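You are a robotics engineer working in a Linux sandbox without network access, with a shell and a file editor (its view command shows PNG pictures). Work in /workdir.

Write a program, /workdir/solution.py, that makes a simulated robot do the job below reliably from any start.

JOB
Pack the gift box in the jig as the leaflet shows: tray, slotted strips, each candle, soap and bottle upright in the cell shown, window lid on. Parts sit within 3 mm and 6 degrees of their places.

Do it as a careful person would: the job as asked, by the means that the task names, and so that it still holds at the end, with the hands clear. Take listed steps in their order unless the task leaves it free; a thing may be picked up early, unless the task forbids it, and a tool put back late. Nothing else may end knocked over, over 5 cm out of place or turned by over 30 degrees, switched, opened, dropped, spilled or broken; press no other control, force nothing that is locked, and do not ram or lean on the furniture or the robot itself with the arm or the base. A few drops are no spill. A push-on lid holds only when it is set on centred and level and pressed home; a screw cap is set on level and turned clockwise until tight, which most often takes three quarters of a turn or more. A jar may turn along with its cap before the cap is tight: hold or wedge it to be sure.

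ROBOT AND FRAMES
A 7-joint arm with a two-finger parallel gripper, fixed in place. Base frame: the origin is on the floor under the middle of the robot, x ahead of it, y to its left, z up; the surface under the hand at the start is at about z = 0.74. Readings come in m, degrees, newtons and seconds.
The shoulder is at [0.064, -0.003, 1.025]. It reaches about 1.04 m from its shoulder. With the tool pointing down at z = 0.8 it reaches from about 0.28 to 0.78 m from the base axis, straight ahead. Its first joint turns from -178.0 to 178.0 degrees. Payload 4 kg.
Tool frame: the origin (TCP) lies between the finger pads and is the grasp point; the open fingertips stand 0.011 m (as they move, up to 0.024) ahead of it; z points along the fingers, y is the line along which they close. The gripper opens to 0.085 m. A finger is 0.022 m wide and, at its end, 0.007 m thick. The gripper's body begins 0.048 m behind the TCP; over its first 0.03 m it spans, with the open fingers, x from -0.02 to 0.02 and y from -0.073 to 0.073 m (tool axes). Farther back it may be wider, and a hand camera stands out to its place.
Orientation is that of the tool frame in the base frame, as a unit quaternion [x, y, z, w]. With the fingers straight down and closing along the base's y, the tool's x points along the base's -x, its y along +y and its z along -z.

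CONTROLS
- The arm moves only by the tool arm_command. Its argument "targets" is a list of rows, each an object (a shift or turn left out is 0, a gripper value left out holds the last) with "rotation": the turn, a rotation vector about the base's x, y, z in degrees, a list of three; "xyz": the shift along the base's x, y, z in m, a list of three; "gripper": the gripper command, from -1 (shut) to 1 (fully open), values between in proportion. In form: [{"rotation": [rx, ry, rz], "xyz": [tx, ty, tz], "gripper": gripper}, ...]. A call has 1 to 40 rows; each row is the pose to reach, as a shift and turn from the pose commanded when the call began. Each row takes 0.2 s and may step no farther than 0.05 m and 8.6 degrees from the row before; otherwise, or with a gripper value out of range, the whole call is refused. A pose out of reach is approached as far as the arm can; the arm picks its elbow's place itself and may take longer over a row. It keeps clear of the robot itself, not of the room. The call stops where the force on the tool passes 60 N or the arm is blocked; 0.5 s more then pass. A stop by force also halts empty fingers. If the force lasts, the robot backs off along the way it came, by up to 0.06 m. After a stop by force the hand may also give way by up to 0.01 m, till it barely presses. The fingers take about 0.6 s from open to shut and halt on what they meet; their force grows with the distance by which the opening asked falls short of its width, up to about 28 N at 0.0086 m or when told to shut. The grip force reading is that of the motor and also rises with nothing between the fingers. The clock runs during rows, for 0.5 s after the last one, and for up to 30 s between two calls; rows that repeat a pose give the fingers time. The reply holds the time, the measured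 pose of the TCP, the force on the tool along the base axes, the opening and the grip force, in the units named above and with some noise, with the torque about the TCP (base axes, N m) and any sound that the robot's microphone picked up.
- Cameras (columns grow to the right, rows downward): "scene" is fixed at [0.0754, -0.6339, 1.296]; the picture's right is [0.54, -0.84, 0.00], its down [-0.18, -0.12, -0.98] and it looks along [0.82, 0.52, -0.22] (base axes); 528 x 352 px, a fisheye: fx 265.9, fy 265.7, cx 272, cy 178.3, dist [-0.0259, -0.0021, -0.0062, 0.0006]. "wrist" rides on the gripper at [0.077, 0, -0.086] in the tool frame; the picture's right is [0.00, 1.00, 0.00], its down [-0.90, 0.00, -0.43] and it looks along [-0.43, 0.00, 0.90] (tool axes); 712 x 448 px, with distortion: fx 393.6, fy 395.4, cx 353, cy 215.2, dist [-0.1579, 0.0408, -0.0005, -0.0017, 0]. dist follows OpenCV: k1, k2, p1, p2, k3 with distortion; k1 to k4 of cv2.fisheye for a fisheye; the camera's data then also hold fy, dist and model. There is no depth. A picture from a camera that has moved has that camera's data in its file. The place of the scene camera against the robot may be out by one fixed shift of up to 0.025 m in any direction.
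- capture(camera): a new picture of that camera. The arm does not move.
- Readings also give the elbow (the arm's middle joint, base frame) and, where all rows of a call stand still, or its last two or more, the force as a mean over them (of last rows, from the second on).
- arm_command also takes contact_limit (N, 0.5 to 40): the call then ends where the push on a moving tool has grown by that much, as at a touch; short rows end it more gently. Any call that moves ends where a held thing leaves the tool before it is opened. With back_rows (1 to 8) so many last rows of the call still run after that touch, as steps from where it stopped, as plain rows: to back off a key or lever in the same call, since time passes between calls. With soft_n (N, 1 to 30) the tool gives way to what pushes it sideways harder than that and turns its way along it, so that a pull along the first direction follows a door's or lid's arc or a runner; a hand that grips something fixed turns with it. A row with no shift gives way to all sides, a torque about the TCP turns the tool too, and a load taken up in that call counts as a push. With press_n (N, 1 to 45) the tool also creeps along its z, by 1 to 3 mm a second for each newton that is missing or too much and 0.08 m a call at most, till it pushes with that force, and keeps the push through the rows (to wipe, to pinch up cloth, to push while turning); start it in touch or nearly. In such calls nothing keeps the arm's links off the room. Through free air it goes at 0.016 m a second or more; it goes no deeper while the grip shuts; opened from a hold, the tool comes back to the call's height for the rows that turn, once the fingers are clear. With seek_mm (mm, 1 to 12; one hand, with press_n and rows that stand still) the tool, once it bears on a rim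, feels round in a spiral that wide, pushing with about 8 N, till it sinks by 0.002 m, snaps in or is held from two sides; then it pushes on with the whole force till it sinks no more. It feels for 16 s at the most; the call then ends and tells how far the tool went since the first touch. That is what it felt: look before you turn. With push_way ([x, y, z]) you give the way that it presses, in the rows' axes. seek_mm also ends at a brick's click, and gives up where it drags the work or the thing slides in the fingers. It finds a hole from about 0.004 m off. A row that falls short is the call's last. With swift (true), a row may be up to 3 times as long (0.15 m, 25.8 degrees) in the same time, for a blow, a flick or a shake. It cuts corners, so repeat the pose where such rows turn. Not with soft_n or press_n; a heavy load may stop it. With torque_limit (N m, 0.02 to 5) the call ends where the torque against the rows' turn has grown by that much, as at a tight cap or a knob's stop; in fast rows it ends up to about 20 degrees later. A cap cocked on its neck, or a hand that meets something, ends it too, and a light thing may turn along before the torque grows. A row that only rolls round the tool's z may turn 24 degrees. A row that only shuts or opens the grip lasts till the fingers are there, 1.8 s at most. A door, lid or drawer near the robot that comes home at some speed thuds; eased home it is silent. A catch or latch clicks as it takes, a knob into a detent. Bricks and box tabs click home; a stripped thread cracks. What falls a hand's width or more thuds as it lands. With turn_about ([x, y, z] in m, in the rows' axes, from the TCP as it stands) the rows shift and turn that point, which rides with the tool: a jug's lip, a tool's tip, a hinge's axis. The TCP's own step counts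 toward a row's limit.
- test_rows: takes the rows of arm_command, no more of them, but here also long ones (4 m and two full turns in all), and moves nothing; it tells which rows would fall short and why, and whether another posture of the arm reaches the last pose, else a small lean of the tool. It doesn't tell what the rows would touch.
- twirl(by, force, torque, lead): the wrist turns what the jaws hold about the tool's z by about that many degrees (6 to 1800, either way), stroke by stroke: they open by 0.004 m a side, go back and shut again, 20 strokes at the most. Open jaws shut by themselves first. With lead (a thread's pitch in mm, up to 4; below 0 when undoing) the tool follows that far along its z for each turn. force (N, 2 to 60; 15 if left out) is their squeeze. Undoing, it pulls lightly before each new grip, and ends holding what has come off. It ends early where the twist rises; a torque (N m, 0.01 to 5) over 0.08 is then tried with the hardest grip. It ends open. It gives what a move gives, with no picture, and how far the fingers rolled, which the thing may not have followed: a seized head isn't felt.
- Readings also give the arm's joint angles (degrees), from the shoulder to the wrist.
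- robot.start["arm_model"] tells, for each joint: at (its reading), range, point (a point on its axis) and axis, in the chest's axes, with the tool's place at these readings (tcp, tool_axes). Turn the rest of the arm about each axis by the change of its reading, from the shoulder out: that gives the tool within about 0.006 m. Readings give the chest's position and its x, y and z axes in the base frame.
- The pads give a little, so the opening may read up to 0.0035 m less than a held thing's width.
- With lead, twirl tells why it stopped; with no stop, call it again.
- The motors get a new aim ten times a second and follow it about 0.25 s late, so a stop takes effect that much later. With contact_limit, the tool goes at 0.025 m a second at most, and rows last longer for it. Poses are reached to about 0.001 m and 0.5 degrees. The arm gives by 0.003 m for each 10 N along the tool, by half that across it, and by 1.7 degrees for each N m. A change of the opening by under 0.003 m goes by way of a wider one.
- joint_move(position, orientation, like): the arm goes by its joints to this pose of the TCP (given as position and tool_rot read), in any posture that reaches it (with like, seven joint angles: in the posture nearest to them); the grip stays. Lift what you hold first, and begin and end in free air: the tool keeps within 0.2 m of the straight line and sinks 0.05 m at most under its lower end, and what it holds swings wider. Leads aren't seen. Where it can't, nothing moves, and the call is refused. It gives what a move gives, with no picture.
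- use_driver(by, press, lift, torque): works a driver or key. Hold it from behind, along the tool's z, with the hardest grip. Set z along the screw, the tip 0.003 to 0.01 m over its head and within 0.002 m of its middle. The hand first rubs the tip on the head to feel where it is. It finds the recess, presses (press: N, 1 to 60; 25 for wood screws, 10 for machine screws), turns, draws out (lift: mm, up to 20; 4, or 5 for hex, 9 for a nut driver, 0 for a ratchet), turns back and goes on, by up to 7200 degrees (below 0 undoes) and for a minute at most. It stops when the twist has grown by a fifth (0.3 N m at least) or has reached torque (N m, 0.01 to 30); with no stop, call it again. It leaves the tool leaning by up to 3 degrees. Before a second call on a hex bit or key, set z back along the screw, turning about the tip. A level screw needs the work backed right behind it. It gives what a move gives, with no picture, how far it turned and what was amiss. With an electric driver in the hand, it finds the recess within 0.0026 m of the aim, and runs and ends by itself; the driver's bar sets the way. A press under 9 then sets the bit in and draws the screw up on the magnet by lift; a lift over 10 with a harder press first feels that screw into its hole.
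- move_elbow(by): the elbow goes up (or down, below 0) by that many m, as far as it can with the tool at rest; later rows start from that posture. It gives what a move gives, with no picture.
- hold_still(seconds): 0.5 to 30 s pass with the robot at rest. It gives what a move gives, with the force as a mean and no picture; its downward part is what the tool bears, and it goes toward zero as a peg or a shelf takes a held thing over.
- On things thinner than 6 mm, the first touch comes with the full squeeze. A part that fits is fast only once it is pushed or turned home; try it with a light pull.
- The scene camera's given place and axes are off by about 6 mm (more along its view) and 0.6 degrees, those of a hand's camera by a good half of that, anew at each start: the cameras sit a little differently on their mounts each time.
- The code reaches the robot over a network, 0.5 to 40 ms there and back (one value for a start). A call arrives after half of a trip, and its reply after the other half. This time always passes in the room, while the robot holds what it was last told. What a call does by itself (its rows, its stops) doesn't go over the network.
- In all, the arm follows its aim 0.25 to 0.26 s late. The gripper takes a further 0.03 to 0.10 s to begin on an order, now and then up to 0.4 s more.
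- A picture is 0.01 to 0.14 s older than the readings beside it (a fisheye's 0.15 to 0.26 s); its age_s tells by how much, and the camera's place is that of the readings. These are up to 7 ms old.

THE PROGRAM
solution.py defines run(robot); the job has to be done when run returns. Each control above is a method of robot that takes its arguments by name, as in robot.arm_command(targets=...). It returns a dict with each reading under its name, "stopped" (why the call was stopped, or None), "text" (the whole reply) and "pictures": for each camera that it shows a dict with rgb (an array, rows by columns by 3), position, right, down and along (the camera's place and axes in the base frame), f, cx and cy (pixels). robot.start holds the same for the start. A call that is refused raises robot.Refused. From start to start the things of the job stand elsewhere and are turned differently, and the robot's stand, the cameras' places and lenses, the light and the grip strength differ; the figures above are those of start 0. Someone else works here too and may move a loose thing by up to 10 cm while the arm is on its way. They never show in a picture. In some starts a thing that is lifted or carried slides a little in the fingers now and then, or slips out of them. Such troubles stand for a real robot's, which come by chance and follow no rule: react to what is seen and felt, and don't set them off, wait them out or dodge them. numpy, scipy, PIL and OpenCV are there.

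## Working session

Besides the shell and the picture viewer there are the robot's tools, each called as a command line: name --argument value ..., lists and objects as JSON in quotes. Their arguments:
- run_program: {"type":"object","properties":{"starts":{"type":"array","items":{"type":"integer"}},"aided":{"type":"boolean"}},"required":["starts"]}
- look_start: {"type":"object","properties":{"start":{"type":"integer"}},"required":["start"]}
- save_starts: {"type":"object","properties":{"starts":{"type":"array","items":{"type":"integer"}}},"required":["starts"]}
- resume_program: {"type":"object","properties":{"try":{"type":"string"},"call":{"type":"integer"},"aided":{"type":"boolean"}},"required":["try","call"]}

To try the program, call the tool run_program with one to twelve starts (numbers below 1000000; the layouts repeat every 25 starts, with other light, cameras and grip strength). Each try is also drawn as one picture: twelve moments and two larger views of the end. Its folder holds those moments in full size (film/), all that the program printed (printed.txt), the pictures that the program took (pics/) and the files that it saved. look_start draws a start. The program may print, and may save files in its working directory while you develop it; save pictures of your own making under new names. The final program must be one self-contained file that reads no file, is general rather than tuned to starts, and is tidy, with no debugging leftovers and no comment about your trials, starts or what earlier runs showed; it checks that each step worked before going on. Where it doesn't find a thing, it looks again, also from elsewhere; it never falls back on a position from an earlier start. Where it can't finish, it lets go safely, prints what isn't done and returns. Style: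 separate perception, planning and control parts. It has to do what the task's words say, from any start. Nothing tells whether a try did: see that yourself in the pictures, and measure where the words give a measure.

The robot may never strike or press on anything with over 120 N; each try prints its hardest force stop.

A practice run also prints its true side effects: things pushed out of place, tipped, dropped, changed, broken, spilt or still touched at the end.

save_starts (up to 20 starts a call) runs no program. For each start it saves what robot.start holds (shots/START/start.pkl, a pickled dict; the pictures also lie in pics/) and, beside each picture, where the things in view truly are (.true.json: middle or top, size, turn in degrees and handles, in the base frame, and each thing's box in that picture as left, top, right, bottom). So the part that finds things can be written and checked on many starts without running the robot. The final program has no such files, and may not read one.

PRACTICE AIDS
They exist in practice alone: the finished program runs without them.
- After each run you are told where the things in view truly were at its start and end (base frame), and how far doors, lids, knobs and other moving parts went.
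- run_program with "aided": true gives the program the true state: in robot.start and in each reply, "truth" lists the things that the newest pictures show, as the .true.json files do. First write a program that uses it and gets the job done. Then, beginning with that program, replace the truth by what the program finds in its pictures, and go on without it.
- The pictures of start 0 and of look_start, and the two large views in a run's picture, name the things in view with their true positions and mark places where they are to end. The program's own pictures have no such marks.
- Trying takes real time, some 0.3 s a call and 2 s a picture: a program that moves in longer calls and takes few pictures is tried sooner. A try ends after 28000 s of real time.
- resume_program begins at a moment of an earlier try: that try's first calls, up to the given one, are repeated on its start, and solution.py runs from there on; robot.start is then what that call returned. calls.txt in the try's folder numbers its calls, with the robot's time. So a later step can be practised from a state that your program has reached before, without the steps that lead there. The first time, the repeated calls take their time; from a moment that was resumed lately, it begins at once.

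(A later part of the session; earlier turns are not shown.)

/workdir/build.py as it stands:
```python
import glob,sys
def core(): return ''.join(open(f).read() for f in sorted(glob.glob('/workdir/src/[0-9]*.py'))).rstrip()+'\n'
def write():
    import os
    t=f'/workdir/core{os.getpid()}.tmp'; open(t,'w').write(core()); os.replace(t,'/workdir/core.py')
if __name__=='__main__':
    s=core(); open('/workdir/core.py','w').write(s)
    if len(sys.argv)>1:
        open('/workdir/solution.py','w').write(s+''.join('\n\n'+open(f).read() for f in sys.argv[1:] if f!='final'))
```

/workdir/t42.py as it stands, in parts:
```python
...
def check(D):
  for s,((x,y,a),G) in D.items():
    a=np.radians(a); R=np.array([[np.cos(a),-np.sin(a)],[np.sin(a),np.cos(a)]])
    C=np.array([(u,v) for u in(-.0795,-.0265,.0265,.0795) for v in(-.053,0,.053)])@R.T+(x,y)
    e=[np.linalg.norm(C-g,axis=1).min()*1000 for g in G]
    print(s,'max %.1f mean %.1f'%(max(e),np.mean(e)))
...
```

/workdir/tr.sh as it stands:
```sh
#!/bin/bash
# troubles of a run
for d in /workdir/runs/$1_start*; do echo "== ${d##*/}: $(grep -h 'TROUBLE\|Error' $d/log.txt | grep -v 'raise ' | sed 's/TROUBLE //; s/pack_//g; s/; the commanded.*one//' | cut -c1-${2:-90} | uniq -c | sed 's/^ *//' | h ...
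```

```bash
cd /workdir; grep -v "travel>\|PIC" runs/072_start131/log.txt | sed 's/pack_lid>//; s/ e\[[^]]*\] [0-9.]*//' | cut -c1-190 | tail -22
```

```text
#416 t648 fetch>take>feel n6 p[-366.4 132.9 75.5] F[0.1 -0.3 1.1] M[0.02 -0.02 0.02] w45.1 
#417 t649 fetch>take>grip n1 p[-366.5 132.9 75.9] F[0.9 -0.4 0.3] M[0.02 0. -0.01] w17.8 
    refit_held lid [-1.4 0.6 95.1] yaw 0.04 lean [0.18 0.18] moved [-0.3 -0.1 -0.1] [-0. 0.1 -0.1] 0.99/130 0.58/87 0.50/71 0.23/33 0.50/71 0.51/72
INJECT 2.2 [1.6 0.6 95.4] yaw 0.04 lean [0.19 -2.02]
#421 t656 lower_onto n3 p[-10.6 3.1 124.5] F[-0.2 -0.6 -0.4] M[-0.05 0.01 0.01] w17.8 
#422 t657 lower_onto>settle n1 p[-8.1 1.6 125. ] F[-0.3 0.8 0.5] M[-0.03 -0.03 -0. ] w17.8 
#423 t658 lower_onto>feel n3 p[-8.6 1. 123.8] F[-0.1 0.6 -0.2] M[-0.01 0.01 -0. ] w17.8 STOP row 2: touch 
#424 t659 lower_onto>press n4 p[-8.6 1.2 121.8] F[-0.1 0.6 -2.4] M[-0.04 0.25 -0.01] w17.8 
#425 t661 lower_onto>press n4 p[-6. 0.7 120.8] F[-0.6 0.2 0.7] M[0.02 0. -0.04] w17.8 
#426 t662 lower_onto>press n4 p[-6. 0.5 115. ] F[0.1 0.4 0.9] M[-0. -0.01 0.01] w17.8 
#427 t663 lower_onto>press n4 p[-6.6 2.3 111.8] F[0. 0.9 -0.3] M[-0.18 0.1 0.01] w17.8 
#428 t665 lower_onto>feel n4 p[-8. 1.9 97.7] F[-0.3 1.2 -0.4] M[-0.11 -0.07 0.03] w17.8 STOP row 4: touch 
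#429 t666 release>grip n1 p[-8. 1.9 97.7] F[0.1 0.2 0.9] M[-0. -0.03 -0.02] w45.1 
#430 t667 release n4 p[-7.3 1.9 174.7] F[0.2 0.6 -0.2] M[0.02 0.01 0.02] w45.1 
    refit_seated_lid lid [-1.5 2.2 18.1] yaw 0.06 lean [-0.11 -0.09] moved [-0. 1.1 -1.9] [-0. -0. 0.] 0.78/167
CHECKPOINT s25 432 real 38
PRINT The gift box is packed.
TRUTH [('kraft tray', [0.311, 0.438, 0.774], -45.0, 0, [0.754, 0.794])]
TRUTH [('kraft tray', [0.311, 0.438, 0.774], -45.0, 0, [0.754, 0.794])]
TRUTH [('kraft tray', [0.311, 0.438, 0.774], -45.0, 0, [0.754, 0.794])]
TRUTH [('kraft tray', [0.311, 0.438, 0.774], -45.0, 0, [0.754, 0.794])]
CHECKPOINT end 441 real 49
```

```bash
cd /workdir && rm -rf src_v8 && cp -r src src_v8 && python3 build.py dev.py
```

```text
(no output)
```

run_program --starts '[162,163,164,165,166,167,168,169,170,171,172,173]'

```text
start 162: the program ran to its end; ended at 622 s after 403 calls; force stops 0; side effects: none; picture: runs/073_start162/film.png
truly, at the start (base frame, m): kraft tray middle [0.666, 0.422, 0.766], turned -43.0 degrees; long strip middle [0.1, 0.744, 0.762], turned -47.0 degrees; long strip middle [0.125, 0.766, 0.762], turned -47.0 degrees; short strip middle [0.028, 0.677, 0.762], turned -47.0 degrees; short strip middle [0.052, 0.699, 0.762], turned -47.0 degrees; short strip middle [0.076, 0.722, 0.762], turned -47.0 degrees; green candle middle [0.388, 0.321, 0.772], turned 130.0 degrees; oil bottle middle [0.655, 0.14, 0.77], turned 99.0 degrees; pink soap middle [0.585, 0.312, 0.773], turned 146.0 degrees; green candle middle [0.617, 0.088, 0.766], turned 43.0 degrees; oil bottle middle [0.233, 0.459, 0.77], turned 167.0 degrees; pink soap middle [0.705, 0.194, 0.767], turned 175.0 degrees; green candle middle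 [0.512, 0.209, 0.772], turned -43.0 degrees; oil bottle middle [0.303, 0.404, 0.77], turned 73.0 degrees; pink soap middle [0.462, 0.377, 0.773], turned 116.0 degrees; green candle middle [0.54, 0.273, 0.772], turned 25.0 degrees
truly, at the end (base frame, m): kraft tray middle [0.385, 0.579, 0.774], turned -45.0 degrees; long strip middle [0.366, 0.561, 0.776], turned -45.0 degrees; long strip middle [0.404, 0.598, 0.776], turned -45.0 degrees; short strip middle [0.422, 0.542, 0.776], turned -135.0 degrees; short strip middle [0.385, 0.58, 0.776], turned -135.0 degrees; short strip middle [0.348, 0.617, 0.776], turned -135.0 degrees; green candle middle [0.405, 0.635, 0.784], turned 174.0 degrees; oil bottle middle [0.328, 0.562, 0.788], turned 145.0 degrees; pink soap middle [0.367, 0.599, 0.785], turned 116.0 degrees; green candle middle [0.291, 0.599, 0.784], turned 104.0 degrees; oil bottle middle [0.329, 0.637, 0.788], turned 168.0 degrees; pink soap middle [0.366, 0.524, 0.785], turned -170.0 degrees; green candle middle [0.404, 0.486, 0.784], turned -14.0 degrees; oil bottle middle [0.441, 0.6, 0.788], turned 72.0 degrees; pink soap middle [0.479, 0.562, 0.785], turned 147.0 degrees; green candle middle [0.405, 0.56, 0.784], turned 99.0 degrees
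The gift box is packed.

start 163: the program ran to its end; ended at 639 s after 424 calls; force stops 0; side effects: none; picture: runs/073_start163/film.png
truly, at the start (base frame, m): kraft tray middle [0.675, 0.34, 0.766], turned -45.0 degrees; long strip middle [0.098, 0.695, 0.762], turned -45.0 degrees; long strip middle [0.122, 0.718, 0.762], turned -45.0 degrees; short strip middle [0.028, 0.625, 0.762], turned -45.0 degrees; short strip middle [0.052, 0.648, 0.762], turned -45.0 degrees; short strip middle [0.075, 0.672, 0.762], turned -45.0 degrees; green candle middle [0.263, 0.379, 0.766], turned -33.0 degrees; oil bottle middle [0.526, 0.218, 0.776], turned -38.0 degrees; pink soap middle [0.429, 0.221, 0.773], turned -153.0 degrees; green candle middle [0.526, 0.065, 0.77], turned 144.0 degrees; oil bottle middle [0.47, 0.11, 0.773], turned 143.0 degrees; pink soap middle [0.578, 0.26, 0.773], turned -20.0 degrees; green candle middle [0.708, 0.07, 0.766], turned -124.0 degrees; oil bottle middle [0.622, 0.023, 0.77], turned 57.0 degrees; pink soap middle [0.575, 0.146, 0.773], turned -58.0 degrees; green candle middle [0.33, 0.335, 0.766], turned 35.0 degrees
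truly, at the end (base frame, m): kraft tray middle [0.383, 0.507, 0.774], turned -45.0 degrees; long strip middle [0.365, 0.489, 0.776], turned -45.0 degrees; long strip middle [0.402, 0.527, 0.776], turned -45.0 degrees; short strip middle [0.421, 0.471, 0.776], turned -135.0 degrees; short strip middle [0.383, 0.508, 0.776], turned -135.0 degrees; short strip middle [0.346, 0.545, 0.776], turned -134.0 degrees; green candle middle [0.402, 0.564, 0.784], turned -4.0 degrees; oil bottle middle [0.439, 0.526, 0.788], turned -8.0 degrees; pink soap middle [0.364, 0.527, 0.785], turned 176.0 degrees; green candle middle [0.402, 0.414, 0.784], turned 145.0 degrees; oil bottle middle [0.325, 0.489, 0.788], turned -172.0 degrees; pink soap middle [0.477, 0.488, 0.785], turned 9.0 degrees; green candle middle [0.402, 0.489, 0.784], turned -108.0 degrees; oil bottle middle [0.44, 0.452, 0.788], turned 101.0 degrees; pink soap middle [0.364, 0.601, 0.785], turned -12.0 degrees; green candle middle [0.289, 0.526, 0.784], turned 50.0 degrees
The gift box is packed.

start 164: the program ran to its end; ended at 1132 s after 685 calls; force stops 0; side effects: none; picture: runs/073_start164/film.png
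truly, at the start (base frame, m): kraft tray middle [0.789, -0.192, 0.766], turned 151.0 degrees; long strip middle [0.549, 0.517, 0.762], turned -93.0 degrees; long strip middle [0.582, 0.515, 0.762], turned -93.0 degrees; short strip middle [0.45, 0.523, 0.762], turned -93.0 degrees; short strip middle [0.483, 0.521, 0.762], turned -93.0 degrees; short strip middle [0.516, 0.519, 0.762], turned -93.0 degrees; green candle middle [0.458, 0.208, 0.766], turned -88.0 degrees; oil bottle middle [0.789, 0.057, 0.77], turned 137.0 degrees; pink soap middle [0.597, -0.243, 0.773], turned -171.0 degrees; green candle middle [0.431, 0.04, 0.766], turned 37.0 degrees; oil bottle middle [0.458, 0.297, 0.77], turned 95.0 degrees; pink soap middle [0.448, -0.217, 0.773], turned -106.0 degrees; green candle middle [0.591, -0.184, 0.772], turned -5.0 degrees; oil bottle middle [0.672, -0.016, 0.776], turned 111.0 degrees; pink soap middle [0.435, 0.108, 0.767], turned -161.0 degrees; green candle middle [0.512, -0.24, 0.772], turned 2.0 degrees
truly, at the end (base frame, m): kraft tray middle [0.63, 0.187, 0.774], turned -90.0 degrees; long strip middle [0.603, 0.187, 0.776], turned -90.0 degrees; long strip middle [0.656, 0.187, 0.776], turned -90.0 degrees; short strip middle [0.63, 0.134, 0.776], turned 180.0 degrees; short strip middle [0.63, 0.187, 0.776], turned 180.0 degrees; short strip middle [0.63, 0.24, 0.776], turned -180.0 degrees; green candle middle [0.628, 0.161, 0.784], turned -103.0 degrees; oil bottle middle [0.576, 0.215, 0.788], turned 152.0 degrees; pink soap middle [0.576, 0.161, 0.785], turned -142.0 degrees; green candle middle [0.577, 0.108, 0.784], turned 38.0 degrees; oil bottle middle [0.629, 0.109, 0.788], turned 65.0 degrees; pink soap middle [0.682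, 0.108, 0.785], turned -75.0 degrees; green candle middle [0.576, 0.268, 0.784], turned 41.0 degrees; oil bottle middle [0.629, 0.267, 0.788], turned 119.0 degrees; pink soap middle [0.628, 0.214, 0.785], turned 168.0 degrees; green candle middle [0.682, 0.214, 0.784], turned 76.0 degrees
The gift box is packed.

start 165: the program ran to its end; ended at 714 s after 446 calls; force stops 0; side effects: none; picture: runs/073_start165/film.png
truly, at the start (base frame, m): kraft tray middle [0.767, -0.15, 0.766], turned -101.0 degrees; long strip middle [0.566, 0.559, 0.762], turned -90.0 degrees; long strip middle [0.599, 0.559, 0.762], turned -90.0 degrees; short strip middle [0.467, 0.558, 0.762], turned -90.0 degrees; short strip middle [0.5, 0.558, 0.762], turned -90.0 degrees; short strip middle [0.533, 0.558, 0.762], turned -90.0 degrees; green candle middle [0.543, -0.197, 0.772], turned -21.0 degrees; oil bottle middle [0.465, 0.096, 0.77], turned -19.0 degrees; pink soap middle [0.724, 0.064, 0.771], turned 37.0 degrees; green candle middle [0.472, -0.205, 0.772], turned 135.0 degrees; oil bottle middle [0.781, 0.201, 0.77], turned 80.0 degrees; pink soap middle [0.498, -0.288, 0.767], turned -153.0 degrees; green candle middle [0.656, 0.067, 0.769], turned 90.0 degrees; oil bottle middle [0.568, -0.123, 0.776], turned -162.0 degrees; pink soap middle [0.6, 0.068, 0.77], turned -175.0 degrees; green candle middle [0.554, 0.005, 0.772], turned 166.0 degrees
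truly, at the end (base frame, m): kraft tray middle [0.63, 0.237, 0.774], turned -90.0 degrees; long strip middle [0.604, 0.236, 0.776], turned -90.0 degrees; long strip middle [0.657, 0.236, 0.776], turned -90.0 degrees; short strip middle [0.631, 0.183, 0.776], turned -180.0 degrees; short strip middle [0.631, 0.236, 0.776], turned -180.0 degrees; short strip middle [0.631, 0.289, 0.776], turned -180.0 degrees; green candle middle [0.629, 0.21, 0.784], turned 24.0 degrees; oil bottle middle [0.63, 0.316, 0.788], turned -3.0 degrees; pink soap middle [0.682, 0.158, 0.785], turned 53.0 degrees; green candle middle [0.577, 0.315, 0.784], turned -165.0 degrees; oil bottle middle [0.577, 0.263, 0.788], turned 96.0 degrees; pink soap middle [0.683, 0.316, 0.785], turned -88.0 degrees; green candle middle [0.578, 0.157, 0.784], turned 61.0 degrees; oil bottle middle [0.682, 0.21, 0.788], turned -133.0 degrees; pink soap middle [0.576, 0.209, 0.785], turned -174.0 degrees; green candle middle [0.683, 0.263, 0.784], turned -178.0 degrees
The gift box is packed.

start 166: the program ran to its end; ended at 642 s after 417 calls; force stops 0; side effects: none; picture: runs/073_start166/film.png
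truly, at the start (base frame, m): kraft tray middle [0.715, 0.217, 0.766], turned -130.0 degrees; long strip middle [0.057, 0.589, 0.762], turned -44.0 degrees; long strip middle [0.08, 0.613, 0.762], turned -44.0 degrees; short strip middle [-0.011, 0.518, 0.762], turned -44.0 degrees; short strip middle [0.012, 0.542, 0.762], turned -44.0 degrees; short strip middle [0.034, 0.566, 0.762], turned -44.0 degrees; green candle middle [0.319, 0.179, 0.766], turned -116.0 degrees; oil bottle middle [0.25, 0.201, 0.77], turned -21.0 degrees; pink soap middle [0.492, 0.105, 0.773], turned -40.0 degrees; green candle middle [0.532, -0.085, 0.769], turned 171.0 degrees; oil bottle middle [0.191, 0.271, 0.77], turned 102.0 degrees; pink soap middle [0.519, 0.163, 0.773], turned -45.0 degrees; green candle middle [0.644, -0.045, 0.766], turned -168.0 degrees; oil bottle middle [0.467, 0.235, 0.776], turned 110.0 degrees; pink soap middle [0.5, 0.469, 0.767], turned -39.0 degrees; green candle middle [0.485, 0.027, 0.772], turned 97.0 degrees
truly, at the end (base frame, m): kraft tray middle [0.347, 0.402, 0.774], turned -45.0 degrees; long strip middle [0.328, 0.383, 0.776], turned -45.0 degrees; long strip middle [0.366, 0.421, 0.776], turned -45.0 degrees; short strip middle [0.385, 0.365, 0.776], turned -135.0 degrees; short strip middle [0.347, 0.403, 0.776], turned -135.0 degrees; short strip middle [0.31, 0.44, 0.776], turned -135.0 degrees; green candle middle [0.252, 0.421, 0.784], turned -86.0 degrees; oil bottle middle [0.403, 0.421, 0.788], turned -20.0 degrees; pink soap middle [0.328, 0.346, 0.785], turned 6.0 degrees; green candle middle [0.366, 0.384, 0.784], turned -129.0 degrees; oil bottle middle [0.402, 0.345, 0.788], turned 64.0 degrees; pink soap middle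 [0.329, 0.495, 0.785], turned 0.0 degrees; green candle middle [0.366, 0.459, 0.784], turned -93.0 degrees; oil bottle middle [0.29, 0.459, 0.788], turned 140.0 degrees; pink soap middle [0.328, 0.419, 0.785], turned -54.0 degrees; green candle middle [0.365, 0.308, 0.784], turned 142.0 degrees
The gift box is packed.

start 167: the program ran to its end; ended at 662 s after 438 calls; force stops 0; side effects: none; picture: runs/073_start167/film.png
truly, at the start (base frame, m): kraft tray middle [0.605, 0.34, 0.766], turned -45.0 degrees; long strip middle [0.037, 0.679, 0.762], turned -44.0 degrees; long strip middle [0.06, 0.702, 0.762], turned -44.0 degrees; short strip middle [-0.032, 0.608, 0.762], turned -44.0 degrees; short strip middle [-0.009, 0.631, 0.762], turned -44.0 degrees; short strip middle [0.014, 0.655, 0.762], turned -44.0 degrees; green candle middle [0.212, 0.395, 0.766], turned 174.0 degrees; oil bottle middle [0.537, 0.015, 0.77], turned -51.0 degrees; pink soap middle [0.544, 0.124, 0.773], turned -70.0 degrees; green candle middle [0.457, 0.238, 0.772], turned 103.0 degrees; oil bottle middle [0.301, 0.213, 0.773], turned -26.0 degrees; pink soap middle [0.741, 0.237, 0.767], turned -27.0 degrees; green candle middle [0.384, 0.132, 0.769], turned 15.0 degrees; oil bottle middle [0.255, 0.31, 0.77], turned -113.0 degrees; pink soap middle [0.634, 0.086, 0.767], turned -122.0 degrees; green candle middle [0.416, 0.33, 0.772], turned 110.0 degrees
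truly, at the end (base frame, m): kraft tray middle [0.312, 0.508, 0.774], turned -45.0 degrees; long strip middle [0.293, 0.49, 0.776], turned -45.0 degrees; long strip middle [0.331, 0.527, 0.776], turned -45.0 degrees; short strip middle [0.35, 0.471, 0.776], turned -135.0 degrees; short strip middle [0.313, 0.508, 0.776], turned -135.0 degrees; short strip middle [0.275, 0.546, 0.776], turned -135.0 degrees; green candle middle [0.33, 0.565, 0.784], turned -156.0 degrees; oil bottle middle [0.368, 0.526, 0.788], turned 9.0 degrees; pink soap middle [0.292, 0.602, 0.785], turned -9.0 degrees; green candle middle [0.331, 0.489, 0.784], turned 133.0 degrees; oil bottle middle [0.256, 0.489, 0.788], turned 5.0 degrees; pink soap middle [0.294, 0.451, 0.785], turned 3.0 degrees; green candle middle [0.331, 0.414, 0.784], turned 78.0 degrees; oil bottle middle [0.256, 0.564, 0.788], turned -98.0 degrees; pink soap middle [0.404, 0.489, 0.785], turned -78.0 degrees; green candle middle [0.219, 0.527, 0.784], turned 140.0 degrees
The gift box is packed.

start 168: the program ran to its end; ended at 685 s after 468 calls; force stops 0; side effects: none; picture: runs/073_start168/film.png
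truly, at the start (base frame, m): kraft tray middle [0.668, -0.187, 0.766], turned -90.0 degrees; long strip middle [0.501, 0.464, 0.762], turned -88.0 degrees; long strip middle [0.534, 0.466, 0.762], turned -88.0 degrees; short strip middle [0.402, 0.461, 0.762], turned -88.0 degrees; short strip middle [0.435, 0.462, 0.762], turned -88.0 degrees; short strip middle [0.468, 0.463, 0.762], turned -88.0 degrees; green candle middle [0.408, 0.245, 0.766], turned -179.0 degrees; oil bottle middle [0.468, -0.293, 0.776], turned 47.0 degrees; pink soap middle [0.55, -0.214, 0.773], turned -6.0 degrees; green candle middle [0.393, -0.083, 0.772], turned -80.0 degrees; oil bottle middle [0.48, -0.032, 0.773], turned 92.0 degrees; pink soap middle [0.735, 0.078, 0.767], turned -154.0 degrees; green candle middle [0.385, -0.216, 0.772], turned -22.0 degrees; oil bottle middle [0.5, -0.393, 0.77], turned -43.0 degrees; pink soap middle [0.586, -0.034, 0.77], turned -178.0 degrees; green candle middle [0.455, -0.218, 0.772], turned -119.0 degrees
truly, at the end (base frame, m): kraft tray middle [0.58, 0.139, 0.774], turned -90.0 degrees; long strip middle [0.554, 0.139, 0.776], turned -90.0 degrees; long strip middle [0.606, 0.139, 0.776], turned -90.0 degrees; short strip middle [0.58, 0.086, 0.776], turned -180.0 degrees; short strip middle [0.58, 0.139, 0.776], turned 180.0 degrees; short strip middle [0.58, 0.192, 0.776], turned 180.0 degrees; green candle middle [0.526, 0.058, 0.784], turned 151.0 degrees; oil bottle middle [0.58, 0.218, 0.788], turned 106.0 degrees; pink soap middle [0.633, 0.218, 0.785], turned 39.0 degrees; green candle middle [0.634, 0.165, 0.784], turned -19.0 degrees; oil bottle middle [0.58, 0.06, 0.788], turned 106.0 degrees; pink soap middle [0.633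, 0.058, 0.785], turned -153.0 degrees; green candle middle [0.526, 0.217, 0.784], turned 38.0 degrees; oil bottle middle [0.527, 0.165, 0.788], turned 16.0 degrees; pink soap middle [0.58, 0.165, 0.785], turned -163.0 degrees; green candle middle [0.579, 0.111, 0.784], turned -74.0 degrees
The gift box is packed.

start 169: the program ran to its end; ended at 614 s after 400 calls; force stops 0; side effects: none; picture: runs/073_start169/film.png
truly, at the start (base frame, m): kraft tray middle [0.76, 0.37, 0.766], turned -132.0 degrees; long strip middle [0.11, 0.676, 0.762], turned -47.0 degrees; long strip middle [0.134, 0.698, 0.762], turned -47.0 degrees; short strip middle [0.038, 0.608, 0.762], turned -47.0 degrees; short strip middle [0.062, 0.63, 0.762], turned -47.0 degrees; short strip middle [0.086, 0.653, 0.762], turned -47.0 degrees; green candle middle [0.435, 0.175, 0.772], turned -69.0 degrees; oil bottle middle [0.527, 0.234, 0.776], turned -128.0 degrees; pink soap middle [0.687, 0.049, 0.767], turned 68.0 degrees; green candle middle [0.363, 0.253, 0.766], turned 55.0 degrees; oil bottle middle [0.646, 0.44, 0.776], turned 126.0 degrees; pink soap middle [0.327, 0.326, 0.767], turned 36.0 degrees; green candle middle [0.488, 0.12, 0.772], turned -78.0 degrees; oil bottle middle [0.588, 0.099, 0.776], turned -111.0 degrees; pink soap middle [0.25, 0.384, 0.767], turned -91.0 degrees; green candle middle [0.741, 0.129, 0.766], turned -91.0 degrees
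truly, at the end (base frame, m): kraft tray middle [0.383, 0.508, 0.774], turned -45.0 degrees; long strip middle [0.365, 0.489, 0.776], turned -45.0 degrees; long strip middle [0.402, 0.527, 0.776], turned -45.0 degrees; short strip middle [0.421, 0.471, 0.776], turned -135.0 degrees; short strip middle [0.384, 0.508, 0.776], turned -135.0 degrees; short strip middle [0.346, 0.545, 0.776], turned -135.0 degrees; green candle middle [0.29, 0.526, 0.784], turned -24.0 degrees; oil bottle middle [0.44, 0.527, 0.788], turned -99.0 degrees; pink soap middle [0.364, 0.601, 0.785], turned 127.0 degrees; green candle middle [0.402, 0.413, 0.784], turned 71.0 degrees; oil bottle middle [0.326, 0.488, 0.788], turned 156.0 degrees; pink soap middle [0.477, 0.488, 0.785], turned 36.0 degrees; green candle middle [0.401, 0.564, 0.784], turned -4.0 degrees; oil bottle middle [0.44, 0.451, 0.788], turned -66.0 degrees; pink soap middle [0.365, 0.525, 0.785], turned -106.0 degrees; green candle middle [0.402, 0.489, 0.784], turned -46.0 degrees
The gift box is packed.

start 170: the program ran to its end; ended at 707 s after 453 calls; force stops 0; side effects: none; picture: runs/073_start170/film.png
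truly, at the start (base frame, m): kraft tray middle [0.733, -0.26, 0.766], turned -92.0 degrees; long strip middle [0.505, 0.483, 0.762], turned -91.0 degrees; long strip middle [0.538, 0.483, 0.762], turned -91.0 degrees; short strip middle [0.406, 0.485, 0.762], turned -91.0 degrees; short strip middle [0.439, 0.485, 0.762], turned -91.0 degrees; short strip middle [0.472, 0.484, 0.762], turned -91.0 degrees; green candle middle [0.711, -0.055, 0.772], turned -92.0 degrees; oil bottle middle [0.45, -0.39, 0.77], turned -170.0 degrees; pink soap middle [0.421, -0.319, 0.773], turned 91.0 degrees; green candle middle [0.416, -0.083, 0.772], turned 21.0 degrees; oil bottle middle [0.419, -0.233, 0.776], turned 31.0 degrees; pink soap middle [0.579, -0.312, 0.773], turned -33.0 degrees; green candle middle [0.583, -0.383, 0.766], turned 164.0 degrees; oil bottle middle [0.517, -0.073, 0.776], turned -23.0 degrees; pink soap middle [0.42, 0.177, 0.767], turned -39.0 degrees; green candle middle [0.628, -0.095, 0.772], turned -37.0 degrees
truly, at the end (base frame, m): kraft tray middle [0.581, 0.139, 0.774], turned -90.0 degrees; long strip middle [0.555, 0.139, 0.776], turned -90.0 degrees; long strip middle [0.607, 0.139, 0.776], turned -90.0 degrees; short strip middle [0.581, 0.086, 0.776], turned 180.0 degrees; short strip middle [0.581, 0.139, 0.776], turned 179.0 degrees; short strip middle [0.581, 0.192, 0.776], turned 180.0 degrees; green candle middle [0.528, 0.059, 0.784], turned -76.0 degrees; oil bottle middle [0.528, 0.165, 0.788], turned -93.0 degrees; pink soap middle [0.634, 0.218, 0.785], turned 156.0 degrees; green candle middle [0.581, 0.112, 0.784], turned 51.0 degrees; oil bottle middle [0.634, 0.111, 0.788], turned 76.0 degrees; pink soap middle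 [0.527, 0.113, 0.785], turned 17.0 degrees; green candle middle [0.528, 0.218, 0.784], turned -134.0 degrees; oil bottle middle [0.58, 0.218, 0.788], turned 7.0 degrees; pink soap middle [0.634, 0.058, 0.785], turned -54.0 degrees; green candle middle [0.634, 0.165, 0.784], turned -19.0 degrees
The gift box is packed.

start 171: the program ran to its end; ended at 643 s after 405 calls; force stops 0; side effects: none; picture: runs/073_start171/film.png
truly, at the start (base frame, m): kraft tray middle [0.731, 0.276, 0.766], turned -29.0 degrees; long strip middle [0.078, 0.6, 0.762], turned -45.0 degrees; long strip middle [0.101, 0.624, 0.762], turned -45.0 degrees; short strip middle [0.008, 0.53, 0.762], turned -45.0 degrees; short strip middle [0.032, 0.554, 0.762], turned -45.0 degrees; short strip middle [0.055, 0.577, 0.762], turned -45.0 degrees; green candle middle [0.523, 0.161, 0.772], turned -72.0 degrees; oil bottle middle [0.253, 0.211, 0.77], turned 114.0 degrees; pink soap middle [0.525, -0.046, 0.773], turned 140.0 degrees; green candle middle [0.666, -0.009, 0.766], turned 104.0 degrees; oil bottle middle [0.32, 0.141, 0.77], turned -160.0 degrees; pink soap middle [0.582, 0.113, 0.773], turned -14.0 degrees; green candle middle [0.564, 0.012, 0.772], turned 154.0 degrees; oil bottle middle [0.583, -0.101, 0.77], turned 88.0 degrees; pink soap middle [0.124, 0.385, 0.767], turned -115.0 degrees; green candle middle [0.431, 0.075, 0.772], turned -45.0 degrees
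truly, at the end (base frame, m): kraft tray middle [0.347, 0.402, 0.774], turned -45.0 degrees; long strip middle [0.329, 0.383, 0.776], turned -45.0 degrees; long strip middle [0.367, 0.421, 0.776], turned -45.0 degrees; short strip middle [0.386, 0.364, 0.776], turned -135.0 degrees; short strip middle [0.348, 0.402, 0.776], turned -135.0 degrees; short strip middle [0.31, 0.44, 0.776], turned -135.0 degrees; green candle middle [0.254, 0.42, 0.784], turned -27.0 degrees; oil bottle middle [0.291, 0.458, 0.788], turned 129.0 degrees; pink soap middle [0.442, 0.382, 0.785], turned -160.0 degrees; green candle middle [0.367, 0.457, 0.784], turned -165.0 degrees; oil bottle middle [0.404, 0.345, 0.788], turned -144.0 degrees; pink soap middle [0.33, 0.419, 0.785], turned 16.0 degrees; green candle middle [0.367, 0.308, 0.784], turned -177.0 degrees; oil bottle middle [0.292, 0.382, 0.788], turned 148.0 degrees; pink soap middle [0.328, 0.495, 0.785], turned -130.0 degrees; green candle middle [0.367, 0.382, 0.784], turned 45.0 degrees
The gift box is packed.

start 172: the program ran to its end; ended at 855 s after 588 calls; force stops 0; side effects: none; picture: runs/073_start172/film.png
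truly, at the start (base frame, m): kraft tray middle [0.735, -0.095, 0.766], turned -90.0 degrees; long strip middle [0.516, 0.591, 0.762], turned -85.0 degrees; long strip middle [0.549, 0.594, 0.762], turned -85.0 degrees; short strip middle [0.418, 0.581, 0.762], turned -85.0 degrees; short strip middle [0.451, 0.585, 0.762], turned -85.0 degrees; short strip middle [0.483, 0.588, 0.762], turned -85.0 degrees; green candle middle [0.509, 0.066, 0.772], turned 75.0 degrees; oil bottle middle [0.506, -0.167, 0.776], turned 97.0 degrees; pink soap middle [0.597, 0.094, 0.773], turned -55.0 degrees; green candle middle [0.4, 0.026, 0.772], turned 75.0 degrees; oil bottle middle [0.587, -0.227, 0.77], turned -68.0 degrees; pink soap middle [0.594, -0.153, 0.773], turned -149.0 degrees; green candle middle [0.414, 0.23, 0.766], turned -36.0 degrees; oil bottle middle [0.376, -0.205, 0.77], turned -115.0 degrees; pink soap middle [0.377, 0.165, 0.767], turned -99.0 degrees; green candle middle [0.382, 0.39, 0.766], turned 178.0 degrees
truly, at the end (base frame, m): kraft tray middle [0.579, 0.288, 0.774], turned -90.0 degrees; long strip middle [0.553, 0.288, 0.776], turned -90.0 degrees; long strip middle [0.606, 0.288, 0.776], turned -90.0 degrees; short strip middle [0.58, 0.235, 0.776], turned 180.0 degrees; short strip middle [0.58, 0.288, 0.776], turned -180.0 degrees; short strip middle [0.579, 0.341, 0.776], turned -180.0 degrees; green candle middle [0.526, 0.368, 0.784], turned 105.0 degrees; oil bottle middle [0.631, 0.261, 0.788], turned 142.0 degrees; pink soap middle [0.633, 0.367, 0.785], turned -25.0 degrees; green candle middle [0.58, 0.262, 0.784], turned 107.0 degrees; oil bottle middle [0.579, 0.369, 0.788], turned -8.0 degrees; pink soap middle [0.579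, 0.314, 0.785], turned -134.0 degrees; green candle middle [0.632, 0.314, 0.784], turned -36.0 degrees; oil bottle middle [0.578, 0.208, 0.788], turned -55.0 degrees; pink soap middle [0.632, 0.209, 0.785], turned -99.0 degrees; green candle middle [0.526, 0.208, 0.784], turned 162.0 degrees
The gift box is packed.

start 173: the program ran to its end; ended at 650 s after 438 calls; force stops 0; side effects: none; picture: runs/073_start173/film.png
truly, at the start (base frame, m): kraft tray middle [0.656, -0.096, 0.766], turned -171.0 degrees; long strip middle [0.474, 0.572, 0.762], turned -92.0 degrees; long strip middle [0.507, 0.571, 0.762], turned -92.0 degrees; short strip middle [0.375, 0.576, 0.762], turned -92.0 degrees; short strip middle [0.408, 0.574, 0.762], turned -92.0 degrees; short strip middle [0.441, 0.573, 0.762], turned -92.0 degrees; green candle middle [0.307, -0.025, 0.766], turned -92.0 degrees; oil bottle middle [0.362, 0.164, 0.77], turned -83.0 degrees; pink soap middle [0.495, -0.096, 0.773], turned -89.0 degrees; green candle middle [0.485, 0.011, 0.772], turned 29.0 degrees; oil bottle middle [0.397, -0.104, 0.776], turned 123.0 degrees; pink soap middle [0.523, -0.277, 0.767], turned -15.0 degrees; green candle middle [0.368, -0.194, 0.772], turned 50.0 degrees; oil bottle middle [0.407, -0.29, 0.77], turned -112.0 degrees; pink soap middle [0.372, 0.1, 0.767], turned -132.0 degrees; green candle middle [0.333, -0.26, 0.766], turned 144.0 degrees
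truly, at the end (base frame, m): kraft tray middle [0.53, 0.238, 0.774], turned -90.0 degrees; long strip middle [0.504, 0.238, 0.776], turned -90.0 degrees; long strip middle [0.556, 0.238, 0.776], turned -90.0 degrees; short strip middle [0.53, 0.185, 0.776], turned 180.0 degrees; short strip middle [0.53, 0.238, 0.776], turned 180.0 degrees; short strip middle [0.53, 0.291, 0.776], turned 180.0 degrees; green candle middle [0.475, 0.159, 0.784], turned -46.0 degrees; oil bottle middle [0.476, 0.264, 0.788], turned -83.0 degrees; pink soap middle [0.584, 0.318, 0.785], turned -44.0 degrees; green candle middle [0.53, 0.21, 0.784], turned 15.0 degrees; oil bottle middle [0.583, 0.213, 0.788], turned 168.0 degrees; pink soap middle [0.477, 0.212, 0.785], turned 45.0 degrees; green candle middle [0.581, 0.264, 0.784], turned 140.0 degrees; oil bottle middle [0.529, 0.158, 0.788], turned -52.0 degrees; pink soap middle [0.53, 0.265, 0.785], turned 168.0 degrees; green candle middle [0.476, 0.318, 0.784], turned -126.0 degrees
The gift box is packed.
```

```bash
cd /workdir && ./tr.sh 073 110 14; grep -c "allow_for_sag" runs/073_*/log.txt | tr '\n' ' '; cat > t49.py <<'E'
from t42 import check
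check({
162:((.385,.579,-45),[(.405,.635),(.328,.562),(.367,.599),(.291,.599),(.329,.637),(.366,.524),(.404,.486),(.441,.6),(.479,.562),(.405,.56)]),
163:((.383,.507,-45),[(.402,.564),(.439,.526),(.364,.527),(.402,.414),(.325,.489),(.477,.488),(.402,.489),(.44,.452),(.364,.601),(.289,.526)]),
164:((.63,.187,-90),[(.628,.161),(.576,.215),(.576,.161),(.577,.108),(.629,.109),(.682,.108),(.576,.268),(.629,.267),(.628,.214),(.682,.214)]),
165:((.63,.237,-90),[(.629,.21),(.63,.316),(.682,.158),(.577,.315),(.577,.263),(.683,.316),(.578,.157),(.682,.21),(.576,.209),(.683,.263)]),
166:((.347,.402,-45),[(.252,.421),(.403,.421),(.328,.346),(.366,.384),(.402,.345),(.329,.495),(.366,.459),(.29,.459),(.328,.419),(.365,.308)]),
167:((.312,.508,-45),[(.33,.565),(.368,.526),(.292,.602),(.331,.489),(.256,.489),(.294,.451),(.331,.414),(.256,.564),(.404,.489),(.219,.527)]),
168:((.58,.139,-90),[(.526,.058),(.58,.218),(.633,.218),(.634,.165),(.58,.06),(.633,.058),(.526,.217),(.527,.165),(.58,.165),(.579,.111)]),
169:((.383,.508,-45),[(.29,.526),(.44,.527),(.364,.601),(.402,.413),(.326,.488),(.477,.488),(.401,.564),(.44,.451),(.365,.525),(.402,.489)]),
170:((.581,.139,-90),[(.528,.059),(.528,.165),(.634,.218),(.581,.112),(.634,.111),(.527,.113),(.528,.218),(.58,.218),(.634,.058),(.634,.165)]),
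171:((.347,.402,-45),[(.254,.42),(.291,.458),(.442,.382),(.367,.457),(.404,.345),(.33,.419),(.367,.308),(.292,.382),(.328,.495),(.367,.382)]),
172:((.579,.288,-90),[(.526,.368),(.631,.261),(.633,.367),(.58,.262),(.579,.369),(.579,.314),(.632,.314),(.578,.208),(.632,.209),(.526,.208)]),
173:((.53,.238,-90),[(.475,.159),(.476,.264),(.584,.318),(.53,.21),(.583,.213),(.477,.212),(.581,.264),(.529,.158),(.53,.265),(.476,.318)]),
})
E
echo; python3 t49.py
```

```text
== 073_start162: 
== 073_start163: 
== 073_start164: 1 a move ended early (stopped in row 7: the held thing left the tool) | strip>carry>bring>travel>travel|1 a move ended early (stopped in row 13: the held thing left the tool) | strip>carry>bring>travel>travel|1 the fingers missed the short strip | strip>fetch>take|1 the short strip could not be grasped where it was | strip>fetch|1 the strip did not go down | strip>slot_in>push_home|1 a move ended early (stopped in row 9: the held thing left the tool) | good>carry>bring>travel>travel|2 a move ended early (stopped in row 7: the held thing left the tool) | good>carry>bring>travel>travel|1 a move ended early (stopped in row 8: the held thing left the tool) | good>carry>bring>travel>travel|1 the fingers missed the candle | good>fetch>take|
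== 073_start165: 1 a move ended early (stopped in row 11: the held thing left the tool) | good>carry>bring>travel>travel|
== 073_start166: 1 a move ended early (stopped in row 7: the held thing left the tool) | strip>carry>bring>travel>travel|1 a move ended early (stopped in row 9: the held thing left the tool) | good>carry>bring>travel>travel|
== 073_start167: 1 the lid does not go on | lid|
== 073_start168: 
== 073_start169: 
== 073_start170: 1 the fingers missed the soap | good>fetch>take|1 a move ended early (stopped in row 8: the held thing left the tool) | good>carry>bring>travel>travel|1 a move ended early (stopped in row 9: the held thing left the tool) | good>carry>bring>travel>travel|
== 073_start171: 1 the fingers missed the candle | good>fetch>take|
== 073_start172: 1 the bottle does not stand in its cell | good>centre_good|1 a move ended early (stopped in row 9: the held thing left the tool) | good>carry>bring>travel>travel|
== 073_start173: 
runs/073_start162/log.txt:0 runs/073_start163/log.txt:0 runs/073_start164/log.txt:0 runs/073_start165/log.txt:0 runs/073_start166/log.txt:0 runs/073_start167/log.txt:0 runs/073_start168/log.txt:0 runs/073_start169/log.txt:0 runs/073_start170/log.txt:0 runs/073_start171/log.txt:0 runs/073_start172/log.txt:0 runs/073_start173/log.txt:0 
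162 max 2.3 mean 1.5
163 max 1.9 mean 0.9
164 max 2.1 mean 1.5
165 max 1.8 mean 1.0
166 max 1.8 mean 1.0
167 max 1.7 mean 0.8
168 max 1.8 mean 1.1
169 max 1.9 mean 1.1
170 max 1.5 mean 0.8
171 max 2.5 mean 1.4
172 max 1.5 mean 0.8
173 max 2.1 mean 1.3
```

```bash
cd /workdir && ls && wc -l src/*.py && grep -n -i -B12 -A25 "does not go on" runs/073_start167/log.txt | head -120
```

```text
a.log
base0.py
build.py
cfg.py
core.py
data.py
dev.py
dv.py
e.py
ed.py
exp
fault.py
fitjig.py
geo.py
kin.py
ld.py
lg.sh
lidtest.py
lidtruth.py
mock.log
mock.py
mock2.py
mock_a.log
mock_b.log
mont.py
pics
pl.py
res.py
runs
sagtest.py
settle_stats.py
shots
sol_first.py
solution.py
src
src_v1
src_v2
src_v3
src_v4
src_v5
src_v6
src_v7
src_v8
start0
t.py
t1.py
t10.py
t11.py
t12.py
t13.py
t14.py
t15.py
t16.py
t17.py
t18.py
t19.py
t2.py
t20.py
t21.py
t22.py
t23.py
t24.py
t25.py
t26.py
t27.py
t28.py
t29.py
t3.py
t30.py
t31.py
t32.py
t33.py
t34.py
t35.py
t36.py
t37.py
t38.py
t39.py
t4.py
t40.py
t41.py
t42.py
t43.py
t44.py
t45.py
t46.py
t47.py
t48.py
t49.py
t5.py
t6.py
t7.py
t8.py
t9.py
tg.py
tr.py
tr.sh
tt.py
until5.py
v
x5.npy
   191 src/00_head.py
   396 src/10_picture.py
   156 src/20_things.py
   223 src/25_goods.py
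   255 src/26_tumbled.py
   100 src/27_parts.py
   445 src/30_planning.py
   123 src/40_control.py
   690 src/50_job.py
  2579 total
516-#371 t570 pack_lid>fetch>take>grip n1 e[-0. -0.2 -0.3] 0.4 p[-313.8 -76.2 74. ] F[-0.4 -0.2 -0. ] M[0.09 0.09 -0.03] w17.9 
517-#372 t574 pack_lid>carry>bring>travel>travel n14 e[-0.7 -0.7 -0.7] 0.5 j[55. 42. -16.] p[1. 0.4 171.4] F[0.3 -0.1 0.4] M[-0.04 0.01 0.01] w17.9 
518-#373 PIC 77 pack_lid>carry
519-    refit_held lid [0.4 -0.4 95.2] yaw -179.97 lean [-0.59 -0.21] moved [-0.6 0.2 -0. ] [0. 0. 0.1] 0.84/80 0.39/32 0.35/29 0.28/27 0.20/20 0.17/18
520-#374 t575 pack_lid>lower_onto n3 e[0.9 1.3 -2. ] 0.2 p[-1.2 2.6 122.7] F[-0.6 0.6 -4.1] M[0.1 0.04 -0.04] w17.9 
521-#375 t576 pack_lid>lower_onto>settle n1 e[0.7 0.8 -1.5] 0.2 p[-1.1 2.3 122.6] F[1.4 2.3 -4.1] M[0.23 0.01 0.02] w17.9 
522-#376 t576 pack_lid>lower_onto>settle n1 e[0.7 0.7 -1.4] 0.3 p[-1.1 2.2 122.5] F[0.3 2.9 -8.4] M[0.16 -0.03 -0.07] w17.9 
523-#377 t577 pack_lid>lower_onto>feel n3 e[0.7 -0.1 -14.3] 0.3 p[-0.9 1.1 122. ] F[-0.6 -0.6 0.6] M[0.01 -0.11 0.01] w17.9 STOP row 2: touch 
524-#378 t579 pack_lid>lower_onto>press n4 e[-1.4 -0.9 4.8] 0.3 p[0.5 0.3 117.2] F[0.8 0.5 -0. ] M[-0.01 -0.01 -0.04] w17.9 
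525-#379 t580 pack_lid>lower_onto>press n4 e[0.5 0. 3.4] 0.3 p[1.8 0.3 113.8] F[1.4 -0.3 -0.1] M[-0.01 0.2 -0.07] w17.9 
526-#380 t581 pack_lid>lower_onto>press n4 e[0.3 -0.1 5.7] 0.2 p[1.5 0.2 108.1] F[0.8 -1. 0.3] M[-0.06 0.08 -0.08] w17.9 
527-#381 t583 pack_lid>lower_onto>feel n4 e[-0.5 -0.7 -12.7] 0.1 p[2. -0.5 100.4] F[0.6 -0.1 -1.3] M[0.08 -0.05 -0.11] w17.9 STOP row 4: touch 
528:TROUBLE the lid does not go on | pack_lid
529:PRINT Setback while putting the lid on: the lid does not go on.
530-#382 t585 recover>back_off>feel n5 e[-0.2 -0.1 -0.1] 0.5 p[2.2 -0.5 140.5] F[-0.1 -0.7 1.6] M[-0.01 0.02 0. ] w17.9 
531-#383 t586 recover>back_off n3 e[1.5 0.4 -1. ] 0.0 p[0.7 -0.2 181.5] F[-0.2 0.4 0.4] M[0.01 -0.02 -0.01] w17.9 
532-#384 t589 recover>put_down>bring>travel>travel n10 e[-0.3 -1.9 1. ] 0.2 j[87. 55. -23.] p[-313.3 -126.9 147.8] F[0.5 -0.5 0.7] M[-0.05 -0.02 -0.02] w17.9 
533-#385 t590 recover>put_down>bring>travel>travel>raise_elbow j[91. 53. -11.] time: 590.0 position: [0.001, 0.6403, 0.9029] tool_rot: [0.125, 0.992, 0.003, -0.001] wrist_force: [p[-313.6 -125.8 148.9] F[0.5 0.7 0.6] M[0.01 0.01 -0.01] w17.9 
534-#386 t591 recover>put_down n3 e[-0.8 0.4 1.9] 0.1 p[-314. -124.6 106.9] F[0.7 0.2 0. ] M[-0.02 -0.03 0.02] w17.9 
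535-#387 t593 recover>put_down>feel n8 e[-0.6 0.4 -21.8] 0.1 p[-314.2 -124.7 80.6] F[0. 0.1 -0.2] M[-0.02 0.06 0.03] w17.9 STOP row 6: touch 
536-#388 t594 recover>put_down>release>grip n1 e[-0.2 -0.4 0.2] 0.0 p[-313.8 -124.9 80.4] F[-0.3 -0.1 0.6] M[-0.03 0.02 0.02] w45.0 
537-#389 t595 recover>put_down>release n4 e[0.5 0.8 0. ] 0.1 p[-315. -124.3 155.6] F[-0.7 -0.2 -0.6] M[-0.03 0.01 0.02] w45.0 
538-#390 t597 recover>seek>travel>travel n6 e[-0.2 -0.1 -0.8] 0.6 j[106. 52. -8.] p[-355.2 -192.1 299.1] F[-0.1 0.1 -0.7] M[-0.02 0.02 0.01] w85.1 
539-#391 PIC 78 recover>seek
540-#392 t601 recover>seek>travel>travel n14 e[-0.8 0.9 -0.7] 0.3 j[86. 11. -11.] p[-212.6 -208.2 278.8] F[-0.2 -0. 0.3] M[-0.03 0.03 0.01] w85.1 
541-#393 PIC 79 recover>seek
542-#394 t605 recover>seek>travel>travel n14 e[0.3 1.1 0.1] 0.3 j[81. 51. -6.] p[-254.8 -72.5 298. ] F[-0.7 0.5 -0.2] M[-0.01 -0.01 0. ] w85.1 
543-#395 PIC 80 recover>seek
544-    find_part lid [-314.4 -125.4 -2.5] yaw 30.79 lean [0.06 0.07] moved [0.5 0. -7.1] [-0.1 0. 179.9] 0.92/360 0.96/835 0.60/234 0.96/835 0.92/360 0.96/835
545-#396 t608 recover>seek>travel>travel n4 e[-0.3 -0.1 -1. ] 0.3 j[86. 57. -6.] p[-299.4 -98.9 207.5] F[-0.6 0.3 0.1] M[0. 0.02 -0.01] w85.1 
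546-#397 PIC 81 recover>seek
547-#398 t612 recover>seek>travel>travel n13 e[-0.9 -0.4 -0.4] 0.3 j[82. 26. -19.] p[-247.7 -181.3 187.9] F[0.3 -0.2 -1.1] M[-0.01 -0. 0.02] w85.1 
548-#399 PIC 82 recover>seek
549-#400 t615 recover>seek>travel>travel n13 e[-0.9 0.4 1. ] 0.5 j[96. 60. -30.] p[-337.1 -144.1 205.7] F[-0.2 0. -0.4] M[0.02 -0.01 -0.01] w85.1 
550-#401 t616 recover>seek>travel>travel>raise_elbow j[98. 59. -21.] time: 616.0 position: [-0.0287, 0.644, 0.9603] tool_rot: [0.043, 0.994, -0.007, 0.104] wrist_force: p[-337.2 -144.2 206.3] F[-1.1 -0. -0.2] M[-0.03 0.01 0.03] w85.1 
551-#402 PIC 83 recover>seek
552-    find_part lid [-314.6 -125.2 -2.1] yaw 30.76 lean [0.1 0.16] moved [0.6 -0.2 -6.8] [-0.2 0.2 179.8] 0.29/83 0.57/361 0.89/262 0.92/599 0.22/22 0.20/33
553-#403 t621 recover>measure_tray>measure_jig>travel>travel n13 e[0.2 -1. -0.6] 0.4 j[29. 43. -31.] p[71. 6.4 172.4] F[-0.1 0. 0.7] M[0.04 -0.02 0. ] w85.1 
554-#404 t623 recover>measure_tray>measure_jig>travel>travel>raise_elbow j[45. 40. -2.] time: 622.8 position: [0.3662, 0.4619, 0.9264] tool_rot: [0.328, 0.929, 0.059, -0.16] wrist_force: [p[70.7 6.6 172.4] F[-0.6 -0. 0.4] M[0. -0.01 -0.02] w85.1 
```

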